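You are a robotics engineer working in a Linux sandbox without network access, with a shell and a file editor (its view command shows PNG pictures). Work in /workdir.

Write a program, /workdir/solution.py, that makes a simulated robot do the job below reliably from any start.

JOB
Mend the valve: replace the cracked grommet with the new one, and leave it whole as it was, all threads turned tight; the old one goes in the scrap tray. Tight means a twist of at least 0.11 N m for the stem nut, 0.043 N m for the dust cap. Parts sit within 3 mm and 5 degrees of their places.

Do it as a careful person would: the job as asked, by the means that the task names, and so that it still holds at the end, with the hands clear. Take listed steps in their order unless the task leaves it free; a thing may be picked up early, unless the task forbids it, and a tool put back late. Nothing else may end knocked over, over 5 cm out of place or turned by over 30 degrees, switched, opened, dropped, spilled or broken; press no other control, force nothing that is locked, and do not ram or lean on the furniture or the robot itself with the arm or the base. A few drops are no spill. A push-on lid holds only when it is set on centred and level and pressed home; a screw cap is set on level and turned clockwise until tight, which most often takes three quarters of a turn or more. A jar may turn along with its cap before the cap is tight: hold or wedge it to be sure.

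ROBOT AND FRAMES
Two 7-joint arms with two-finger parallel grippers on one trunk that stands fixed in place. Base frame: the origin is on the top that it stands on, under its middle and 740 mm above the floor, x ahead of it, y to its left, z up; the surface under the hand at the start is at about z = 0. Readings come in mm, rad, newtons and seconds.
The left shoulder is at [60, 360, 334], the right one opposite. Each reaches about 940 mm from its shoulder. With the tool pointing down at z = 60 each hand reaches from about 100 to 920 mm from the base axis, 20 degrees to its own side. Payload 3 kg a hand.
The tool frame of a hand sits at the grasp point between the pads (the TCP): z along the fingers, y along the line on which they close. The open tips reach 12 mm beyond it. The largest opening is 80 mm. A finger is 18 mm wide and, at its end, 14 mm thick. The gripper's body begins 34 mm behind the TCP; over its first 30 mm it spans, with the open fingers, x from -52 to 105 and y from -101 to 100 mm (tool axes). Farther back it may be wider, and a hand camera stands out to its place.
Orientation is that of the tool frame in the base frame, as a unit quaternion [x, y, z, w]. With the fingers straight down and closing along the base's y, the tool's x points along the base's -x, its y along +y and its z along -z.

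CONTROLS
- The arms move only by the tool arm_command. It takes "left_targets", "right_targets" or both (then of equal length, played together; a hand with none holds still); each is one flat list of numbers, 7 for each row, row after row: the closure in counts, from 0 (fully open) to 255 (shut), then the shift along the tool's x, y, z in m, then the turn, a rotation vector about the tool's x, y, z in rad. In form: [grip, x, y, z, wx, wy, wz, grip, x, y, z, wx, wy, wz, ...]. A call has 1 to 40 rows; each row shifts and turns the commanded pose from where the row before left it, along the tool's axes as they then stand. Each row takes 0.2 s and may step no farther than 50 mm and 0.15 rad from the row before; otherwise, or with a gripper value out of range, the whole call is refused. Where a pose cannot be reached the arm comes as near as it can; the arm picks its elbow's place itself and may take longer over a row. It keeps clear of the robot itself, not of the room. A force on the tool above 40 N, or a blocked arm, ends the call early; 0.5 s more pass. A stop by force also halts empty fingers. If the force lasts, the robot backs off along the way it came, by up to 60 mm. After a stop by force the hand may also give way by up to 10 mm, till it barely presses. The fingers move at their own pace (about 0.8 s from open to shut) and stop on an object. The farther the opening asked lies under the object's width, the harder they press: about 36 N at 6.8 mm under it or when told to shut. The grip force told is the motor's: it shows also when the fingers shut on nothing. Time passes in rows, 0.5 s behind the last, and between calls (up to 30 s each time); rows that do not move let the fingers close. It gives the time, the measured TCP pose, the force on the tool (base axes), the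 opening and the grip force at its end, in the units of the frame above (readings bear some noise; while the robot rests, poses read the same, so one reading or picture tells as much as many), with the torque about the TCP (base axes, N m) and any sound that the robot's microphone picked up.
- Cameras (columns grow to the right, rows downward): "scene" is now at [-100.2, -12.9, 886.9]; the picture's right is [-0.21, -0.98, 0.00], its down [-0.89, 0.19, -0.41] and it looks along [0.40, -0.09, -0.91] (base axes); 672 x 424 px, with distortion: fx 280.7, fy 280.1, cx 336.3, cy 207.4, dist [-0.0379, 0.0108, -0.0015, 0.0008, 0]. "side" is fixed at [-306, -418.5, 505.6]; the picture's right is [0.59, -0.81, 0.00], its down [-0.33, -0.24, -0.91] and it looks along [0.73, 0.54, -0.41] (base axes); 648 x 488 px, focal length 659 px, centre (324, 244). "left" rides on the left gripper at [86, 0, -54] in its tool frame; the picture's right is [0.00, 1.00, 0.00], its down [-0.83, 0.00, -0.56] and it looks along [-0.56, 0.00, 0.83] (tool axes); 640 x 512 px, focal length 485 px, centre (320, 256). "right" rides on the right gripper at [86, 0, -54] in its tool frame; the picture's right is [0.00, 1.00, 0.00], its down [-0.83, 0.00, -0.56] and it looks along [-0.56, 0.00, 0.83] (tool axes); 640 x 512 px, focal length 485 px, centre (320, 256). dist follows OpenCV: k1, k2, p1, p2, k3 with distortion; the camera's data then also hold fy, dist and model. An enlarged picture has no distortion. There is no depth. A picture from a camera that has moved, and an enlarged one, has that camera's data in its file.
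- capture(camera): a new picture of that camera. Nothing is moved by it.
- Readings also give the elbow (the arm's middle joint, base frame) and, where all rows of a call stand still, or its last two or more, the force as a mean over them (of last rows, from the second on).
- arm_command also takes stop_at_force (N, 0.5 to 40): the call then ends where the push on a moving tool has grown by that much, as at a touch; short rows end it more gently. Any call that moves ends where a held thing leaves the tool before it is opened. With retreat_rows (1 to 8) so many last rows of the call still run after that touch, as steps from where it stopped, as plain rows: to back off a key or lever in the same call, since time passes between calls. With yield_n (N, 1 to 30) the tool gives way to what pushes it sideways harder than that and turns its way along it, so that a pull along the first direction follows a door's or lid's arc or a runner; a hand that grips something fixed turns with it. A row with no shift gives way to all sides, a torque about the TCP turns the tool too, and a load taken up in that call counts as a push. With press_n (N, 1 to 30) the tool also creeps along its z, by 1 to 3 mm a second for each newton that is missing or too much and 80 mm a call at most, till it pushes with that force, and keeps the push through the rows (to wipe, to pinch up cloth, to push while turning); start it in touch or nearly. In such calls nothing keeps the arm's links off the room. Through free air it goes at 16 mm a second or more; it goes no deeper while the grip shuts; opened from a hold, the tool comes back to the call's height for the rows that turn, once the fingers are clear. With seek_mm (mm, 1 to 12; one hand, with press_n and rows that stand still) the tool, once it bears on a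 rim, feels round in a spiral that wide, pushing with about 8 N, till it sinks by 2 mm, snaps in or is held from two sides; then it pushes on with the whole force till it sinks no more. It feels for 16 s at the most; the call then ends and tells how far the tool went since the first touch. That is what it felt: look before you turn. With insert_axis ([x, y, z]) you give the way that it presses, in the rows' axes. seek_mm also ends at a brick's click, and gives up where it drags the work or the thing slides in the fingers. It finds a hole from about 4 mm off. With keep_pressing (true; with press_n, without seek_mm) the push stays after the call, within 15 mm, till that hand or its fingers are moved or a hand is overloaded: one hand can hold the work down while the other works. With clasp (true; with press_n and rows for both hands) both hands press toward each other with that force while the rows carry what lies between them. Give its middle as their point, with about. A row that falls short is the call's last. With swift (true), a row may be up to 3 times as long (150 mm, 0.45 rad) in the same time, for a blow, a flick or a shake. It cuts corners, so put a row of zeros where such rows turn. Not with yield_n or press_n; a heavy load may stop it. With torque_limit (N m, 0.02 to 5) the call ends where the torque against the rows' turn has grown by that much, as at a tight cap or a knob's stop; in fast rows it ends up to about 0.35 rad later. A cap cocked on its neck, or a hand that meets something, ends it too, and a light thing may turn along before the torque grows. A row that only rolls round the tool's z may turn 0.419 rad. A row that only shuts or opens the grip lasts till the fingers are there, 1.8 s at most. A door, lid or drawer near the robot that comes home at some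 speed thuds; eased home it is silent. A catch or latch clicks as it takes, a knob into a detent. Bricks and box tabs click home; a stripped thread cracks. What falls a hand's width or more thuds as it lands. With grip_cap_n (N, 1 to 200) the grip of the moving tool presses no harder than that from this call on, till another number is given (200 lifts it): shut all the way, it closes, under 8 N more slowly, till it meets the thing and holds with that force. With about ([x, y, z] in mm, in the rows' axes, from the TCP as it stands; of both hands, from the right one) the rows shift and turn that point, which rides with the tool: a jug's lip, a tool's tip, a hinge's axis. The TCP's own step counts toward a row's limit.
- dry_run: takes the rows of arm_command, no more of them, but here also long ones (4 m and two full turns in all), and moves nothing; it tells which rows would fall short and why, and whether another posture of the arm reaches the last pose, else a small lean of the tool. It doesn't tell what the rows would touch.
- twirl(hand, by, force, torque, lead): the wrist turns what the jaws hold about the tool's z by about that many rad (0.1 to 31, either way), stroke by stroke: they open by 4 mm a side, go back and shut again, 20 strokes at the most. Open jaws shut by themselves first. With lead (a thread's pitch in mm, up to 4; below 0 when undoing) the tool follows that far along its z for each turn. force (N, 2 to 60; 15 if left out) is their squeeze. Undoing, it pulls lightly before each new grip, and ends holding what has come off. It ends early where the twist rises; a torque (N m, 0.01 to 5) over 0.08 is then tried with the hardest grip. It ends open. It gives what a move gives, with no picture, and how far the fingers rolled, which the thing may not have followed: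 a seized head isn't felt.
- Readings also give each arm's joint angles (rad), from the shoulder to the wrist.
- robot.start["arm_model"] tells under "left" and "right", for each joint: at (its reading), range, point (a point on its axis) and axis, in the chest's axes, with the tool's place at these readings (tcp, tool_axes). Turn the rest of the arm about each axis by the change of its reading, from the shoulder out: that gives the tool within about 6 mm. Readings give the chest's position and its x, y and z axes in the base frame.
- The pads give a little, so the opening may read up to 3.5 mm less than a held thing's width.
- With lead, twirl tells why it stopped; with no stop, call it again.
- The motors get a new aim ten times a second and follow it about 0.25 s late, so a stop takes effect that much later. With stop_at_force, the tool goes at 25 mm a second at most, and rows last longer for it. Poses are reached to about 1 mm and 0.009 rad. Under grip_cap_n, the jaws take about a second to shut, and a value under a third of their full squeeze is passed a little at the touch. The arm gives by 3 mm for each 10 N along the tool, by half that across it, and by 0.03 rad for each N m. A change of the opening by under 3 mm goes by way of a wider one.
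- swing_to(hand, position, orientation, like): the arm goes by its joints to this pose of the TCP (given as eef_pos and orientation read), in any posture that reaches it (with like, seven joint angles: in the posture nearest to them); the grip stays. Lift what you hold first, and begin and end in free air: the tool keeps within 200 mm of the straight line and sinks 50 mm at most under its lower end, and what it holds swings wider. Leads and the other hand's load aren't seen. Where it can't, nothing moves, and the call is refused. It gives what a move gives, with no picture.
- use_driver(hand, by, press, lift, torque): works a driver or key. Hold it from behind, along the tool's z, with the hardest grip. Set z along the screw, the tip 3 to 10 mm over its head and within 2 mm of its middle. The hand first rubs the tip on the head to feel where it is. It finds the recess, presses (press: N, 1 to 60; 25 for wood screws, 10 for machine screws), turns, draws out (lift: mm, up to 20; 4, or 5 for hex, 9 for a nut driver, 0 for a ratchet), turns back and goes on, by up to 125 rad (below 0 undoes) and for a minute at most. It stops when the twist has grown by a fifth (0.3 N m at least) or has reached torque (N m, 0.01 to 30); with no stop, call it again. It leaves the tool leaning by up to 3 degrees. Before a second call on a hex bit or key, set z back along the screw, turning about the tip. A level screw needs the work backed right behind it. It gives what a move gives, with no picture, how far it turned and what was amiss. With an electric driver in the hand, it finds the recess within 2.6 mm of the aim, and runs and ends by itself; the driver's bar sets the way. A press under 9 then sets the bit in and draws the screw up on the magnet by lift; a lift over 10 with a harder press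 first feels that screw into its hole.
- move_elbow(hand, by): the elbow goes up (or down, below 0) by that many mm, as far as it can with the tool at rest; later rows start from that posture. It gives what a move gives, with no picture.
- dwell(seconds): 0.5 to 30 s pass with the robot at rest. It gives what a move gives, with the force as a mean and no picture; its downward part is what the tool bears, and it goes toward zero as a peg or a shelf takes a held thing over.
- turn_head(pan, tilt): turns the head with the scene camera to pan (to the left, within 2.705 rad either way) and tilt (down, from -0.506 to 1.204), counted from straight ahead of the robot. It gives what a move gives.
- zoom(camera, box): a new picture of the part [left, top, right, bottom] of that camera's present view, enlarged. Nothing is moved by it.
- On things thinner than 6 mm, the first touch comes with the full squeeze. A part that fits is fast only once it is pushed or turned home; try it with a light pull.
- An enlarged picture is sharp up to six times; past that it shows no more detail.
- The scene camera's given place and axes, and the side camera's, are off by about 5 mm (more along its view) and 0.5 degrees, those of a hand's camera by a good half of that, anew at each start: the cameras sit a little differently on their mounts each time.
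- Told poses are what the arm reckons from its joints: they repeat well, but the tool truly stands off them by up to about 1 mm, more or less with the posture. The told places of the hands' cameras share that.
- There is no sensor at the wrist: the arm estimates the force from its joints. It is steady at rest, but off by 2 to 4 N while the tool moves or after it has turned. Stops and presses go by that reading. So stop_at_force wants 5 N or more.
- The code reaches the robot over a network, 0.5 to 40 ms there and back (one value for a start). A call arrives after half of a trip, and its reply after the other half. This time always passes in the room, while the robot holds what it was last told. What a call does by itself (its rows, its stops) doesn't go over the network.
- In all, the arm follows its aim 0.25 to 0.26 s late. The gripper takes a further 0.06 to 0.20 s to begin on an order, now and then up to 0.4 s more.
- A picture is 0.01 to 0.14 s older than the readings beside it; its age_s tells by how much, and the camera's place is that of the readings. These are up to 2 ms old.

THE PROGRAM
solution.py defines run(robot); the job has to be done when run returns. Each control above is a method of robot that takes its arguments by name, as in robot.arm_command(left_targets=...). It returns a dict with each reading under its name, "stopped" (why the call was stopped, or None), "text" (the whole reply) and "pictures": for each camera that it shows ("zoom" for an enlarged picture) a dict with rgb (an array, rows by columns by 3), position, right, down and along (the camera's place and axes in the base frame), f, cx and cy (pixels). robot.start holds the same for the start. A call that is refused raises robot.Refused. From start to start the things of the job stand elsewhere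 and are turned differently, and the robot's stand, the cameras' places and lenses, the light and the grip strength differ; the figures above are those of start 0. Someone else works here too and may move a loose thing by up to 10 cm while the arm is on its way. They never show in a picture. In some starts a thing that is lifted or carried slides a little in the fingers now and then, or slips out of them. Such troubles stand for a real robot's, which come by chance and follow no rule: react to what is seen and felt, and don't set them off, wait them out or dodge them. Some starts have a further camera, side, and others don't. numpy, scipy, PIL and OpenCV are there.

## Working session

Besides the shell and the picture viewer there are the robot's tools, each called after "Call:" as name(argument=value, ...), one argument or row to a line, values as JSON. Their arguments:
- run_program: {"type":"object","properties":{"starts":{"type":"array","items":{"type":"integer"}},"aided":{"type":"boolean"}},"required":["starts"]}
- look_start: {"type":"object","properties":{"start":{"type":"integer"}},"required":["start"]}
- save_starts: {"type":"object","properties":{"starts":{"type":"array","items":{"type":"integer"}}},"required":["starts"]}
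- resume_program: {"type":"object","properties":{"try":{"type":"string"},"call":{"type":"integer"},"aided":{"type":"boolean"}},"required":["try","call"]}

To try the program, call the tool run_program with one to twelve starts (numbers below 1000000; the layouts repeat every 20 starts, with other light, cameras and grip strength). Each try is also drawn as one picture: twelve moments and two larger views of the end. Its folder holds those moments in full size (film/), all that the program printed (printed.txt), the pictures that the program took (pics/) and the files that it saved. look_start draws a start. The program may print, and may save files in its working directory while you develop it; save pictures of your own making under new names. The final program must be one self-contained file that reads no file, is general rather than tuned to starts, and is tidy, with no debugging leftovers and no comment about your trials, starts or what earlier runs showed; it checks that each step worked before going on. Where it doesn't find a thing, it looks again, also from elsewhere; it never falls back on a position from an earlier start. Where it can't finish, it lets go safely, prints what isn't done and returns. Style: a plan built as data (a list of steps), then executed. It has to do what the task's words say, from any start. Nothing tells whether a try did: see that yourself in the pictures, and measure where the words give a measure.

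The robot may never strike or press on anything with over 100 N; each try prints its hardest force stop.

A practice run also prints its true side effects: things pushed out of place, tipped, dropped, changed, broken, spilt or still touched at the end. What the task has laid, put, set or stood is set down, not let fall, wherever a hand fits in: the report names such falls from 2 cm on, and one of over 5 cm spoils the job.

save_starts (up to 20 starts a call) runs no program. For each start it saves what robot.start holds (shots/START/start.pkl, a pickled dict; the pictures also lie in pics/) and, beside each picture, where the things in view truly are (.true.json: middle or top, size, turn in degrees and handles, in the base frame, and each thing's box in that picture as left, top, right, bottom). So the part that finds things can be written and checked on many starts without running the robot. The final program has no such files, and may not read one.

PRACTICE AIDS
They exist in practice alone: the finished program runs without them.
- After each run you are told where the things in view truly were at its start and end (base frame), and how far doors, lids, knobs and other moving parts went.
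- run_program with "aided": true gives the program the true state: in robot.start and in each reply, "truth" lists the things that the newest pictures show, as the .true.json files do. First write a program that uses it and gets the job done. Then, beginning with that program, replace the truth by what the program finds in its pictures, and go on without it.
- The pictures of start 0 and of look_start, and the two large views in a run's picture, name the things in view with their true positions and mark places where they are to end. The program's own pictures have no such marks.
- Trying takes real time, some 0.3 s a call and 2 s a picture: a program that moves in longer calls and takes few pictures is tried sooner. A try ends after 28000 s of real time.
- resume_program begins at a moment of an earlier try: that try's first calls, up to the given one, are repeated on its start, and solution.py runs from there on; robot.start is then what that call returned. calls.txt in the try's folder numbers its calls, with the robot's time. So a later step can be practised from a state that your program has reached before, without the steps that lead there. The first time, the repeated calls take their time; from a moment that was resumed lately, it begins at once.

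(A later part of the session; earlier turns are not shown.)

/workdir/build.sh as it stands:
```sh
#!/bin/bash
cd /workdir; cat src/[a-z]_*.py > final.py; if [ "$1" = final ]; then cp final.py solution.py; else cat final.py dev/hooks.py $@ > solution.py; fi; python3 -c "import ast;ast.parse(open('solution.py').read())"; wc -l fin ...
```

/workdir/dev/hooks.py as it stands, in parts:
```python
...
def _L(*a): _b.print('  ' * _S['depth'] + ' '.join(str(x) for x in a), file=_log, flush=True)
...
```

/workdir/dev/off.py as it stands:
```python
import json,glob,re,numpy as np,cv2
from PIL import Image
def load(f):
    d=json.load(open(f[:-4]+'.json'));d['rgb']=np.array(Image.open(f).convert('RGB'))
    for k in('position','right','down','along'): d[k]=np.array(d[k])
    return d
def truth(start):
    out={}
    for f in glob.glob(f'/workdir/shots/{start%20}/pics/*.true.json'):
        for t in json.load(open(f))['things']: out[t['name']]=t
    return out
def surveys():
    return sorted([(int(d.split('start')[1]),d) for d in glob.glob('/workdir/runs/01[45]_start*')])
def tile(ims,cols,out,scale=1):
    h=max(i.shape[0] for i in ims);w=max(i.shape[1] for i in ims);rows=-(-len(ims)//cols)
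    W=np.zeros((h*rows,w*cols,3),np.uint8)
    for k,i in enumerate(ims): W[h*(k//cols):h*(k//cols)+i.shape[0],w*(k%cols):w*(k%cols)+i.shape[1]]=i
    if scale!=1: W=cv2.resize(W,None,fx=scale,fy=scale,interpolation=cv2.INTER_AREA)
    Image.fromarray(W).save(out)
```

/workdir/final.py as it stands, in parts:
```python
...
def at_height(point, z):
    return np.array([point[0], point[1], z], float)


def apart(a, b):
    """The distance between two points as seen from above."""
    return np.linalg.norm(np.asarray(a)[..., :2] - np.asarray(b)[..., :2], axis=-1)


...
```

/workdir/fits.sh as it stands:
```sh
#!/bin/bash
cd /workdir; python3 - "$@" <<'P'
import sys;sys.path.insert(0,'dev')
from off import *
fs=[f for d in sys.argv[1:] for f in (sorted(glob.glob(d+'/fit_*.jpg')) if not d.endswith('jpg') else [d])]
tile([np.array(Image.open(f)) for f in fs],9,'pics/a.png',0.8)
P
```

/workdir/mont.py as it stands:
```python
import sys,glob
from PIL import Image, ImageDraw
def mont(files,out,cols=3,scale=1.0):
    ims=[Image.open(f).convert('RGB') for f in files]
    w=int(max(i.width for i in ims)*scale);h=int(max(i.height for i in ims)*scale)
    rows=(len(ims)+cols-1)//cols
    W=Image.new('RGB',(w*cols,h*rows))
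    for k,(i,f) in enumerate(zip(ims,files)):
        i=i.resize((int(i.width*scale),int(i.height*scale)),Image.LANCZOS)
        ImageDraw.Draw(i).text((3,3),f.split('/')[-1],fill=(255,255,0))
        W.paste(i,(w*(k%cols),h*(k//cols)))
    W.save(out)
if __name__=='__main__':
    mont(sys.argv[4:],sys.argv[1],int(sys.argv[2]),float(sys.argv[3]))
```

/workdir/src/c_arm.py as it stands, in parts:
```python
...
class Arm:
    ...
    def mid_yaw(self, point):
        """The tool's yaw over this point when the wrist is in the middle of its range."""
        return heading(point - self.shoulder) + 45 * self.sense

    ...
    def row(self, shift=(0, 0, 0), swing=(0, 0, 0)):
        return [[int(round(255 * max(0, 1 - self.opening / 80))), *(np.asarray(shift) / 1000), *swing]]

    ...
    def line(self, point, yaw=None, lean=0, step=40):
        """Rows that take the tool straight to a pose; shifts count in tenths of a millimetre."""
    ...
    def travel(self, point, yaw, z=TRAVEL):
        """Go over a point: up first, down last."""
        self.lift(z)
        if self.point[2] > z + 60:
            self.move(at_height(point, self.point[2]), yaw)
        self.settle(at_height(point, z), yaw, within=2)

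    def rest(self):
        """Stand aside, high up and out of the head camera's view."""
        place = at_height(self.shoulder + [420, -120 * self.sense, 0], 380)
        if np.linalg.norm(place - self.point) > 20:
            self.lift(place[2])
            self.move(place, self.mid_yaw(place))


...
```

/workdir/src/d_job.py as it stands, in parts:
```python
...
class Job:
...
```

View /workdir/pics/a.png

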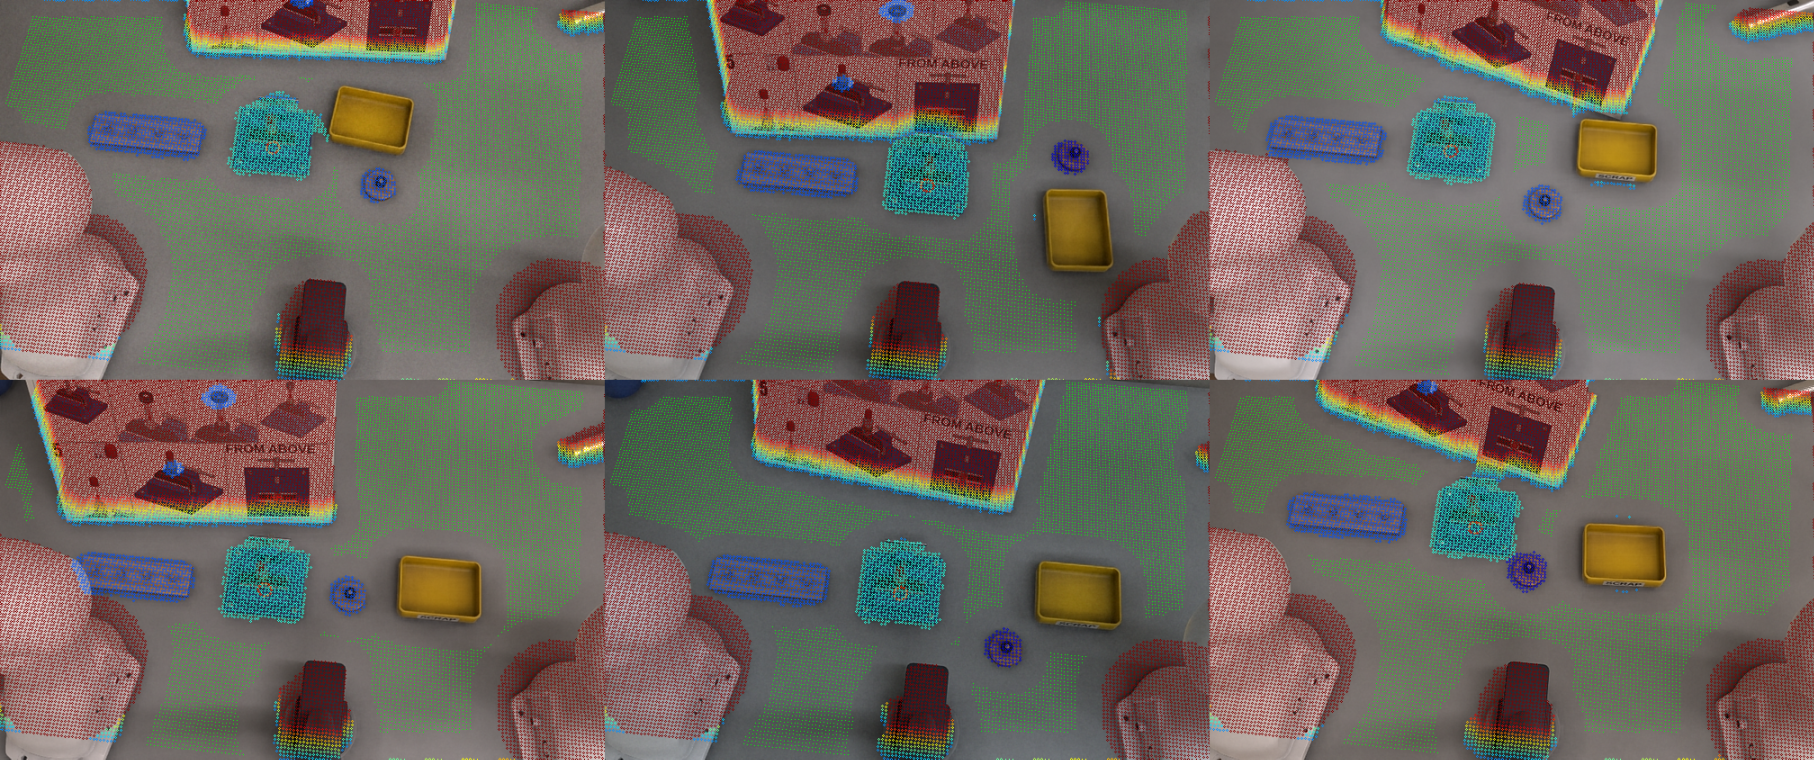

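View /workdir/pics/b.png

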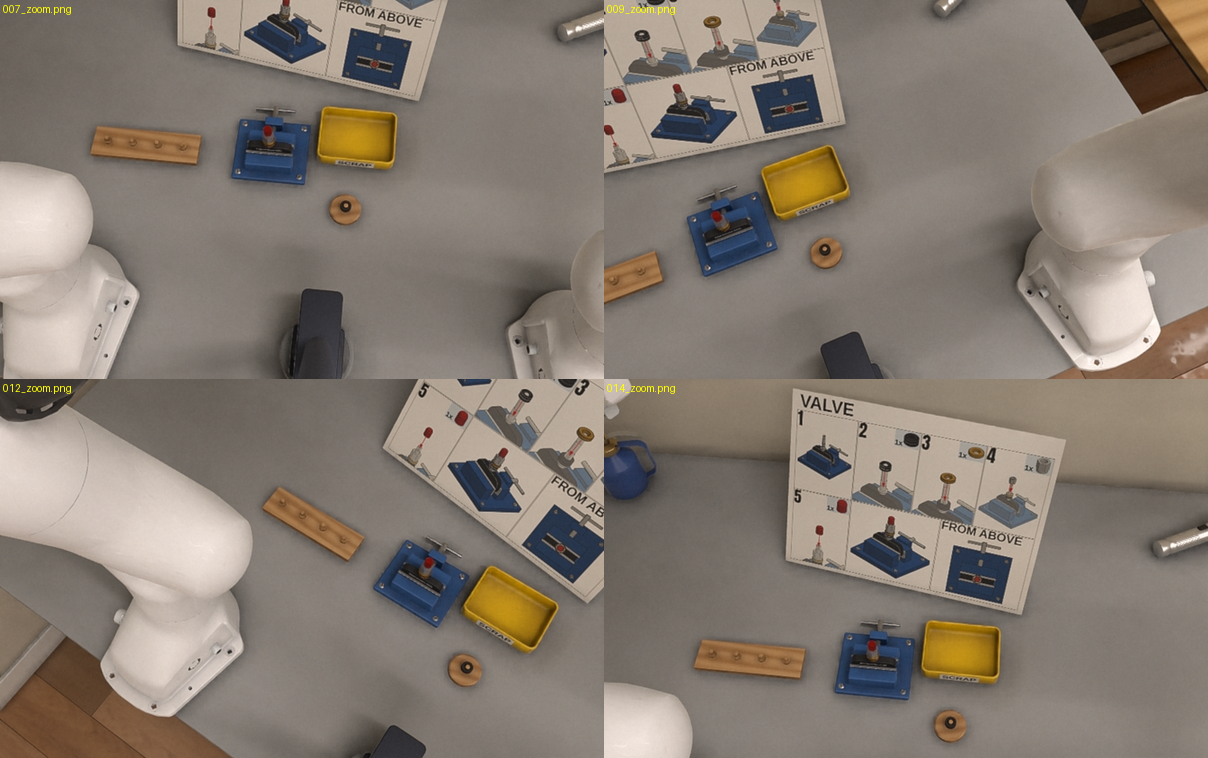

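```bash
cd /workdir && cat > dev/x1.py <<'E'

def run(robot):
    job=Job(robot)
    for a in job.arms: a.rest()
    for arm in job.arms:
        s=arm.sense
        P=np.array([200,100*s,0.])
        arm.travel(P,arm.mid_yaw(P),150)
        seen={}
        for x,y in [(334,-140),(300,-150),(260,-160),(220,-160),(200,-140),(150,-100),(130,-60),(120,0),(100,60),(60,100),(30,130),(100,180),(150,220),(200,220),(200,280),(250,300)]:
            p=np.array([x,y*s,13.]);out=''
            for off in range(-150,151,30):
                yaw=arm.mid_yaw(p)+off
                rows=arm.line(at_height(p,130),yaw,step=1000)
                rows=rows+arm.row((0,0,117))
                t=robot.dry_run(**{arm.side+'_targets':[float(v) for r in rows for v in r]})
                out+='.' if 'every row is in reach' in t['text'] else 'X'
                if out[-1]=='X': seen.setdefault((x,y),(off,{k:v for k,v in t.items() if k not in('truth','pictures')}))
            _L(arm.side,x,y*s,'r',int(apart(p,arm.shoulder)),out,str(seen.get((x,y),''))[:330] if s>0 else '')
        _L(t.keys(),t['text'])
        arm.rest()
E
./build.sh dev/x1.py; sed -n '/> put_on seat washer/,$p' runs/017_start9/log.txt | sed 's/^ *//' | cut -c1-150 | head -12; python3 mont.py pics/b.png 1 0.7 runs/017_start9/film.png
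```

```text
874 final.py
> put_on seat washer
> take_loose seat washer
> roomiest seat washer list
< roomiest ([ 334.49 -139.89   12.  ] 210.34)
#160 r t263 n7 [ 334.  -139.8  127.9] [-149.5    0.1   -0.1] w 31.5 ff 0.1 F [ 1  1 -1] T -0.13   
> see_loose seat washer 30
REC 161 seat washer <[ 334.6  -139.64    2.  ] tilt 0.0 spin 0 s 0.64> true (335, -140, 2, -82, 0)
< see_loose <[ 334.6  -139.64    2.  ] tilt 0.0 spin 0 s 0.64>
> roomiest seat washer list
< roomiest ([ 334.6  -139.64   12.  ] 210.49)
#162 r t264 n1 [ 335.  -140.6  128. ] [-149.6    0.1    0.1] w 31.5 ff 0.0 F [ 0  0 -1] T -0.12   
#163 r t266 n3 [ 334.  -138.7   36.9] [-149.6   -0.2    0.2] w 31.5 ff 0.1 F [1 0 0] T -0.07   
```

Call:
run_program(
  starts=[7],
  aided=true,
)

```text
start 7: the program ran to its end; ended at 35 s after 365 calls; force stops 0; side effects: none; picture: runs/018_start7/film.png
truly, at the start (base frame, mm): new grommet middle [265.0, 75.0, 20.0], turned -77.0 degrees; seat washer middle [300.0, 200.0, 68.0], turned -90.0 degrees; stem nut middle [300.0, 200.0, 78.0], turned -90.0 degrees; dust cap middle [300.0, 200.0, 97.0], turned -90.0 degrees; cracked grommet middle [300.0, 200.0, 62.0], turned -90.0 degrees; scrap top [320.0, -60.0, 4.0], turned -90.0 degrees; leaflet middle [565.0, 219.0, 133.0], turned -83.0 degrees; peg stand middle [300.0, 400.0, 13.0], turned -90.0 degrees; oil can middle [630.0, 750.0, 93.0], turned -70.0 degrees
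truly, at the end (base frame, mm): new grommet middle [265.0, 75.0, 20.0], turned -77.0 degrees; seat washer middle [300.0, 200.0, 68.0], turned -90.0 degrees; stem nut middle [300.0, 200.0, 78.0], turned -90.0 degrees; dust cap middle [300.0, 200.0, 97.0], turned -90.0 degrees; cracked grommet middle [300.0, 200.0, 62.0], turned -90.0 degrees; scrap top [320.0, -60.0, 4.0], turned -90.0 degrees; torch middle [610.0, -340.0, 22.0], turned -65.0 degrees; leaflet middle [565.0, 219.0, 133.0], turned -83.0 degrees; peg stand middle [300.0, 400.0, 13.0], turned -90.0 degrees; oil can middle [630.0, 750.0, 93.0], turned -70.0 degrees
```

```bash
cd /workdir && cat runs/018_start7/log.txt
```

```text
right 334 -140 r 351 ........... 
right 300 -150 r 318 ........... 
right 260 -160 r 282 .XXXXXXXXXX (-120, {'stopped': None, 'text': 'right hand would fall short: row 20 (row 20: joint 4 at its end (1 is at the shoulder); short by 55.0 mm and 0.0 rad; another posture of the arm reaches the last pose)', 'right hand would fall short': 'row 20 (row 20: joint 4 at its end (1 is at the shoulder); short by 55.0 mm and 0.0 rad; anoth
right 220 -160 r 256 XXXXXXXXXXX (-150, {'stopped': None, 'text': 'right hand would fall short: row 23 (row 23: joint 2, 4 at its end (1 is at the shoulder); short by 117.0 mm and 0.0 rad; another posture of the arm reaches the last pose)', 'right hand would fall short': 'row 23 (row 23: joint 2, 4 at its end (1 is at the shoulder); short by 117.0 mm and 0.0 ra
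right 200 -140 r 260 .........XX (120, {'stopped': None, 'text': 'right hand would fall short: row 14, 15 (row 14: joint 4, 7 at its end (1 is at the shoulder); short by 5.0 mm and 0.035 rad; another posture of the arm reaches the last pose)', 'right hand would fall short': 'row 14, 15 (row 14: joint 4, 7 at its end (1 is at the shoulder); short by 5.0 mm and 0
right 150 -100 r 275 .........XX (120, {'stopped': None, 'text': 'right hand would fall short: row 16 (row 16: joint 3, 7 at its end (1 is at the shoulder); short by 31.0 mm and 0.0 rad; another posture of the arm reaches the last pose)', 'right hand would fall short': 'row 16 (row 16: joint 3, 7 at its end (1 is at the shoulder); short by 31.0 mm and 0.0 rad; 
right 130 -60 r 307 ...X.....X. (-60, {'stopped': None, 'text': "right hand would fall short: row 9 (row 9: the arm would meet the robot's body; short by 4.0 mm and 0.0 rad; no clear posture reaches the last pose from here; it does with the tool turned by [-0.07, 0.244, 0.0] rad about the base axes)", 'right hand would fall short': "row 9 (row 9: the arm would
right 120 0 r 364 .X.XX....XX (-120, {'stopped': None, 'text': "right hand would fall short: row 16 (row 16: the arm would meet the robot's body; short by 61.0 mm and 0.0 rad; no clear posture reaches the last pose from here; it does with the tool turned by [-0.017, 0.262, 0.0] rad about the base axes)", 'right hand would fall short': "row 16 (row 16: the ar
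right 100 60 r 421 XXX.XX....X (-150, {'stopped': None, 'text': "right hand would fall short: row 19 (row 19: the arm would meet the robot's body; short by 10.0 mm and 0.0 rad; another posture of the arm reaches the last pose)", 'right hand would fall short': "row 19 (row 19: the arm would meet the robot's body; short by 10.0 mm and 0.0 rad; another posture o
right 60 100 r 459 X.XX.XX.... (-150, {'stopped': None, 'text': "right hand would fall short: row 17, 18 (row 17: the arm would meet the robot's body; short by 7.0 mm and 0.122 rad; no clear posture reaches the last pose from here; it does with the tool turned by [-0.14, 0.227, 0.0] rad about the base axes)", 'right hand would fall short': "row 17, 18 (row 17
right 30 130 r 490 XX.X..X.... (-150, {'stopped': None, 'text': "right hand would fall short: row 16, 17, 18 (row 16: the arm would meet the robot's body; short by 9.0 mm and 0.122 rad; no clear posture reaches the last pose from here; it does with the tool turned by [-0.262, 0.052, 0.0] rad about the base axes)", 'right hand would fall short': "row 16, 17, 1
right 100 180 r 541 XXXXXXXXXXX (-150, {'stopped': None, 'text': 'right hand would fall short: row 17, 18, 19 (row 17: the arm would meet the other arm; short by 7.0 mm and 0.14 rad; no clear posture reaches the last pose from here; it does with the tool turned by [0.087, 0.244, 0.0] rad about the base axes)', 'right hand would fall short': 'row 17, 18, 19 (ro
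right 150 220 r 586 XXXXXXXXXXX (-150, {'stopped': None, 'text': 'right hand would fall short: row 16, 17, 18, 19 (row 16: the arm would meet the other arm; short by 6.0 mm and 0.105 rad; no clear posture reaches the last pose from here; it does with the tool turned by [0.244, 0.087, 0.0] rad about the base axes)', 'right hand would fall short': 'row 16, 17, 1
right 200 220 r 596 X.XX....XX. (-150, {'stopped': None, 'text': "right hand would fall short: row 20 (row 20: the arm would meet the robot's body; short by 90.0 mm and 0.0 rad; no clear posture reaches the last pose from here; it does with the tool turned by [0.122, 0.227, 0.0] rad about the base axes)", 'right hand would fall short': "row 20 (row 20: the arm
right 200 280 r 655 XXXXX...XXX (-150, {'stopped': None, 'text': 'right hand would fall short: row 18, 19, 20 (row 18: the arm would meet the other arm; short by 5.0 mm and 0.07 rad; no clear posture reaches the last pose from here)', 'right hand would fall short': 'row 18, 19, 20 (row 18: the arm would meet the other arm; short by 5.0 mm and 0.07 rad; no clea
right 250 300 r 686 XX.XX....XX (-150, {'stopped': None, 'text': 'right hand would fall short: row 19, 20 (row 19: the arm would meet the other arm; short by 11.0 mm and 0.14 rad; no clear posture reaches the last pose from here; it does with the tool turned by [-0.07, 0.262, 0.0] rad about the base axes)', 'right hand would fall short': 'row 19, 20 (row 19: t
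dict_keys(['stopped', 'text', 'right hand would fall short', 'truth', 'pictures']) right hand would fall short: row 20 (row 20: the arm would meet the robot's body; short by 99.0 mm and 0.0 rad; no clear posture reaches the last pose from here; it does with the tool turned by [0.0, 0.262, 0.0] rad about the base axes)
left 334 140 r 351 ........... 
left 300 150 r 318 ........... 
left 260 160 r 282 XXXXXXXXXX. 
left 220 160 r 256 XXXXXXXXXXX 
left 200 140 r 260 XX......... 
left 150 100 r 275 XX......... 
left 130 60 r 308 ........... 
left 120 0 r 365 XX....XX.X. 
left 100 -60 r 422 X....XX.XXX 
left 60 -100 r 460 ....XX.XX.X 
left 30 -130 r 491 ....X..X.XX 
left 100 -180 r 541 XXXXX...XXX 
left 150 -220 r 587 XXXX...XXXX 
left 200 -220 r 596 .XX....XX.X 
left 200 -280 r 655 XXX...XXXXX 
left 250 -300 r 686 XX....XX.XX 
dict_keys(['stopped', 'text', 'left hand would fall short', 'truth', 'pictures']) left hand would fall short: row 20 (row 20: the arm would meet the robot's body; short by 87.0 mm and 0.0 rad; no clear posture reaches the last pose from here; it does with the tool turned by [-0.14, 0.227, 0.0] rad about the base axes)
```

View /workdir/pics/b.png

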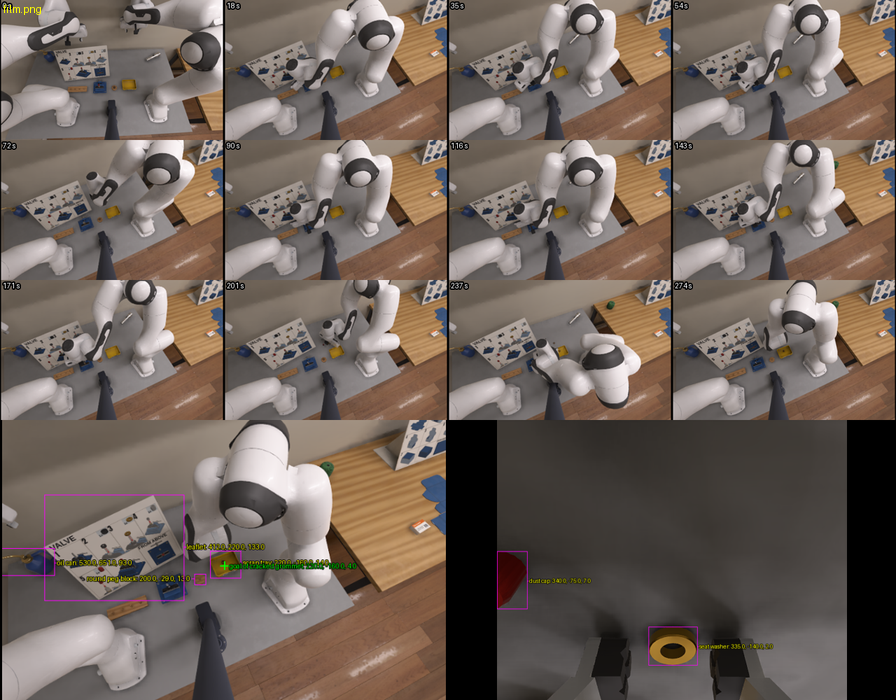

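```bash
cd /workdir && grep -h "STOP" runs/017_start1/log.txt | head -1 | cut -c1-300; grep -h -o "the commanded pose now l.*" runs/0*/*.txt | cut -c1-200 | sort | uniq -c | sort -rn | head -3; sed -n '/> put_on dust cap/,$p' runs/017_start1/log.txt | sed 's/^ *//;s/  */ /g' | grep -E '^#|gap [0-9]' | cut -c1-150 | sed 's/STOP stopped in row/STOP/;s/(right hand).*//' | tail -n +10; ./fits.sh runs/017_start1
```

```text
    #44 r t80 n16 [375.  -85.   13.7] [60.  -0.1 -0.1] w 11.2 ff 24.2 F [ 1  1 -2] T 0.02 STOP stopped in row 11 (right hand): the force on the tool changed by as much as was asked; the commanded pose now   {'dust cap': (375, -86, 7, 127, 0)}
      2 the commanded pose now l  {'new grommet': (250, 150, 62, -107, 0)}
      1 the commanded pose now lies on the row's line, as far along as the tool got ['stops so far: 2, the hardest at 40 N', "stopped in row 6 (right hand): the force on the tool changed by as much as was ask
      1 the commanded pose now li  {'stem nut': (200, 50, 84, -111, 0)}
#294 r t449 n20 [250. 150.3 126.9] [-155.6 0.5 -0.1] w 11.9 ff 15.7 F [0 1 1] T -0.22 {'dust cap': (250, 150, 120, -75, 1)}
#296 r t450 n2 [250.2 150.6 117.8] [-155.2 -0.7 0.3] w 11.9 ff 15.8 F [-1 1 0] T -0.18 {'dust cap': (251, 150, 111, -75, 1)}
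#297 r t451 n1 [249.7 150.5 116.6] [-155. 0. -0.1] w 11.9 ff 15.9 F [1 1 1] T -0.11 {'dust cap': (250, 150, 110, -75, 0)}
#298 r t452 n1 [249. 149.8 117.7] [-155.6 0.4 0.3] w 11.9 ff 15.9 F [1 0 1] T -0.13 {'dust cap': (250, 150, 111, -75, 1)}
#299 r t454 n8 [249.1 150.6 110.7] [-155.6 0. -0.1] w 11.9 ff 15.5 F [0 0 0] T 0.06 {'dust cap': (250, 150, 104, -75, 0)}
#300 r t455 n1 [250.1 150.1 109.7] [-155. 0. -0.1] w 11.9 ff 15.1 F [-1 -1 0] T 0.01 {'dust cap': (250, 150, 103, -75, 0)}
#301 r t457 n12 [250. 150.5 106.1] [-155. 0. -0.1] w 11.3 ff 13.6 F [0 0 0] T -0.04 STOP 10 
#302 r t459 n8 [249.4 150.1 105.3] [24.1 0.4 -0. ] w 11.3 ff 13.4 F [ 0 -1 -1] T -0.1 {'dust cap': (250, 150, 99, 92, 0)}
#303 r t463 n11 [250.6 150.9 105.9] [-155.2 -0. 0.2] w 11.3 ff 16.4 F [ 2 0 -2] T 0.07 
#304 r t465 n8 [249. 149.9 105.5] [24.1 0.1 0.1] w 11.3 ff 16.4 F [-2 -1 -1] T -0.13 {'dust cap': (250, 150, 98, -88, 0)}
#305 r t466 n1 [249.4 151.2 106.7] [24.5 0.1 0.1] w 24.3 ff 0.1 F [-1 1 -1] T -0.1 
#306 r t467 n3 [249.3 150.9 131.1] [24.6 0.1 0.1] w 24.3 ff 0.1 F [ 0 2 -3] T -0.1 
#307 r t468 n1 [250.1 150.6 128.6] [24.5 -0.2 -0.2] w 24.3 ff 0.0 F [ 0 2 -1] T 0.0 
< gap 1.49
#309 r t469 n1 [249. 150.3 127.7] [24.6 0.1 0.1] w 24.3 ff 0.0 F [ 0 2 -1] T 0.01 
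< gap 1.98
#311 r t469 n1 [250.1 149.6 127.5] [24.5 0.1 0.1] w 24.3 ff 0.1 F [-1 2 -1] T -0.01 
#313 r t472 n8 [249.8 149.9 127.7] [-155. -0.2 0.1] w 24.3 ff 0.0 F [ 0 1 -1] T -0.07 
#314 r t473 n1 [249.3 150.8 120. ] [-155.8 -0. 0.2] w 24.3 ff 0.1 F [1 0 0] T -0.03 
#315 r t474 n3 [249.9 150.7 107.3] [-155.2 0.2 -0.2] w 24.3 ff 0.0 F [0 0 1] T -0.04 
#316 r t475 n3 [249.8 150.2 105.2] [-155.2 -0. 0.1] w 24.3 ff 0.1 F [ 1 2 -1] T 0.02 
#317 r t476 n1 [249.7 150. 103.6] [-155.2 -0. 0.2] w 24.3 ff 0.0 F [ 1 2 -1] T 0.02 
#318 r t476 n2 [249.7 149.9 104.5] [-155.7 0.3 -0.2] w 24.3 ff 0.0 F [ 1 1 -2] T 0.01 
#319 r t478 n1 [249.5 150.3 104.5] [-155.7 0.2 -0.2] w 11.3 ff 9.9 F [ 1 2 -2] T 0.01 
#320 r t480 n8 [249.7 150.3 104. ] [23.9 -0.4 0.3] w 11.3 ff 10.1 F [0 3 0] T -0.14 {'dust cap': (250, 150, 98, 91, 0)}
#321 r t485 n11 [249.3 150.2 104.6] [-155.7 0.2 -0.1] w 11.3 ff 17.3 F [ 1 0 -2] T -0.21 {'dust cap': (250, 150, 98, 92, 0)}
#322 r t487 n8 [249.9 150.4 104. ] [23.8 -0.2 -0. ] w 11.3 ff 16.3 F [0 3 2] T -0.13 {'dust cap': (250, 150, 97, -88, 0)}
#323 r t491 n11 [249.3 150.2 104. ] [-155.6 -0.2 -0.2] w 11.3 ff 16.2 F [-1 0 -1] T 0.03 
#324 r t494 n8 [250.1 150.5 103.4] [24.2 -0.1 -0. ] w 11.3 ff 16.3 F [ 2 1 -2] T -0.09 {'dust cap': (250, 150, 97, 92, 0)}
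#325 r t499 n11 [249.1 150.1 105. ] [-155.6 0. -0.1] w 11.3 ff 16.6 F [ 0 -1 1] T -0.06 
#326 r t502 n8 [249.7 150.5 104. ] [24.2 -0. 0.2] w 11.9 ff 11.7 F [0 2 0] T -0.17 {'dust cap': (250, 150, 97, -77, 0)}
#327 r t502 n1 [249.7 150.4 103.9] [24.2 -0. 0.2] w 23.9 ff 0.0 F [0 2 0] T -0.19 
#328 r t504 n3 [249.8 150.2 129.1] [24.2 -0. 0.2] w 23.9 ff 0.0 F [-1 0 -2] T -0.14 
#329 r t504 n1 [248.9 150.4 127.8] [24.2 -0. 0.2] w 23.9 ff 0.1 F [ 0 1 -1] T -0.09 
< gap 0.25
#331 r t505 n1 [249.9 150.4 127.7] [24.2 -0. -0.5] w 23.9 ff 0.0 F [-1 2 0] T -0.06 
#333 r t507 n8 [250. 150.3 128. ] [-155. -0.2 0.5] w 23.9 ff 0.1 F [-1 1 0] T -0.06 
#334 r t508 n1 [249.2 150.4 118.3] [-155.8 0.1 -0.3] w 23.9 ff 0.0 F [0 1 0] T -0.06 
#335 r t509 n3 [250. 150.1 106.3] [-155.2 0.3 0.2] w 23.9 ff 0.2 F [0 0 1] T 0.04 
#336 r t510 n4 [249.3 150.6 102.8] [-155.2 -0.1 -0.1] w 23.9 ff 0.0 F [1 0 1] T 0.0 
#337 r t512 n1 [249.5 150.4 102.8] [-155.2 -0.1 -0.1] w 11.7 ff 21.9 F [2 0 1] T 0.01 
#338 r t512 n1 [249.6 150.4 102.8] [-165.2 -0.1 -0.2] w 12.1 ff 22.8 F [-1 0 1] T -0.04 
#339 r t513 n1 [249.6 150.4 102.7] [-165.5 -0.2 -0.3] w 23.9 ff 0.1 F [-1 0 0] T -0.1 
#340 r t514 n3 [249.2 150.4 127.5] [-165.5 0.1 0.5] w 23.9 ff 0.0 F [-1 2 -1] T -0.14 
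#341 r t515 n1 [249.5 151.3 128.6] [-165.5 -0.1 -0.2] w 23.9 ff 0.1 F [ 0 2 -1] T -0.06 
< gap 0.23
#343 r t518 n11 [249.1 150.6 380.2] [-165.5 -0.1 -0.2] w 23.9 ff 0.0 F [ 1 0 -2] T 0.02 
#344 r t522 n21 [ 481.2 -479.3 383.2] [28.9 -0.2 -0.2] w 23.9 ff 0.1 F [-1 3 0] T -0.1 
```

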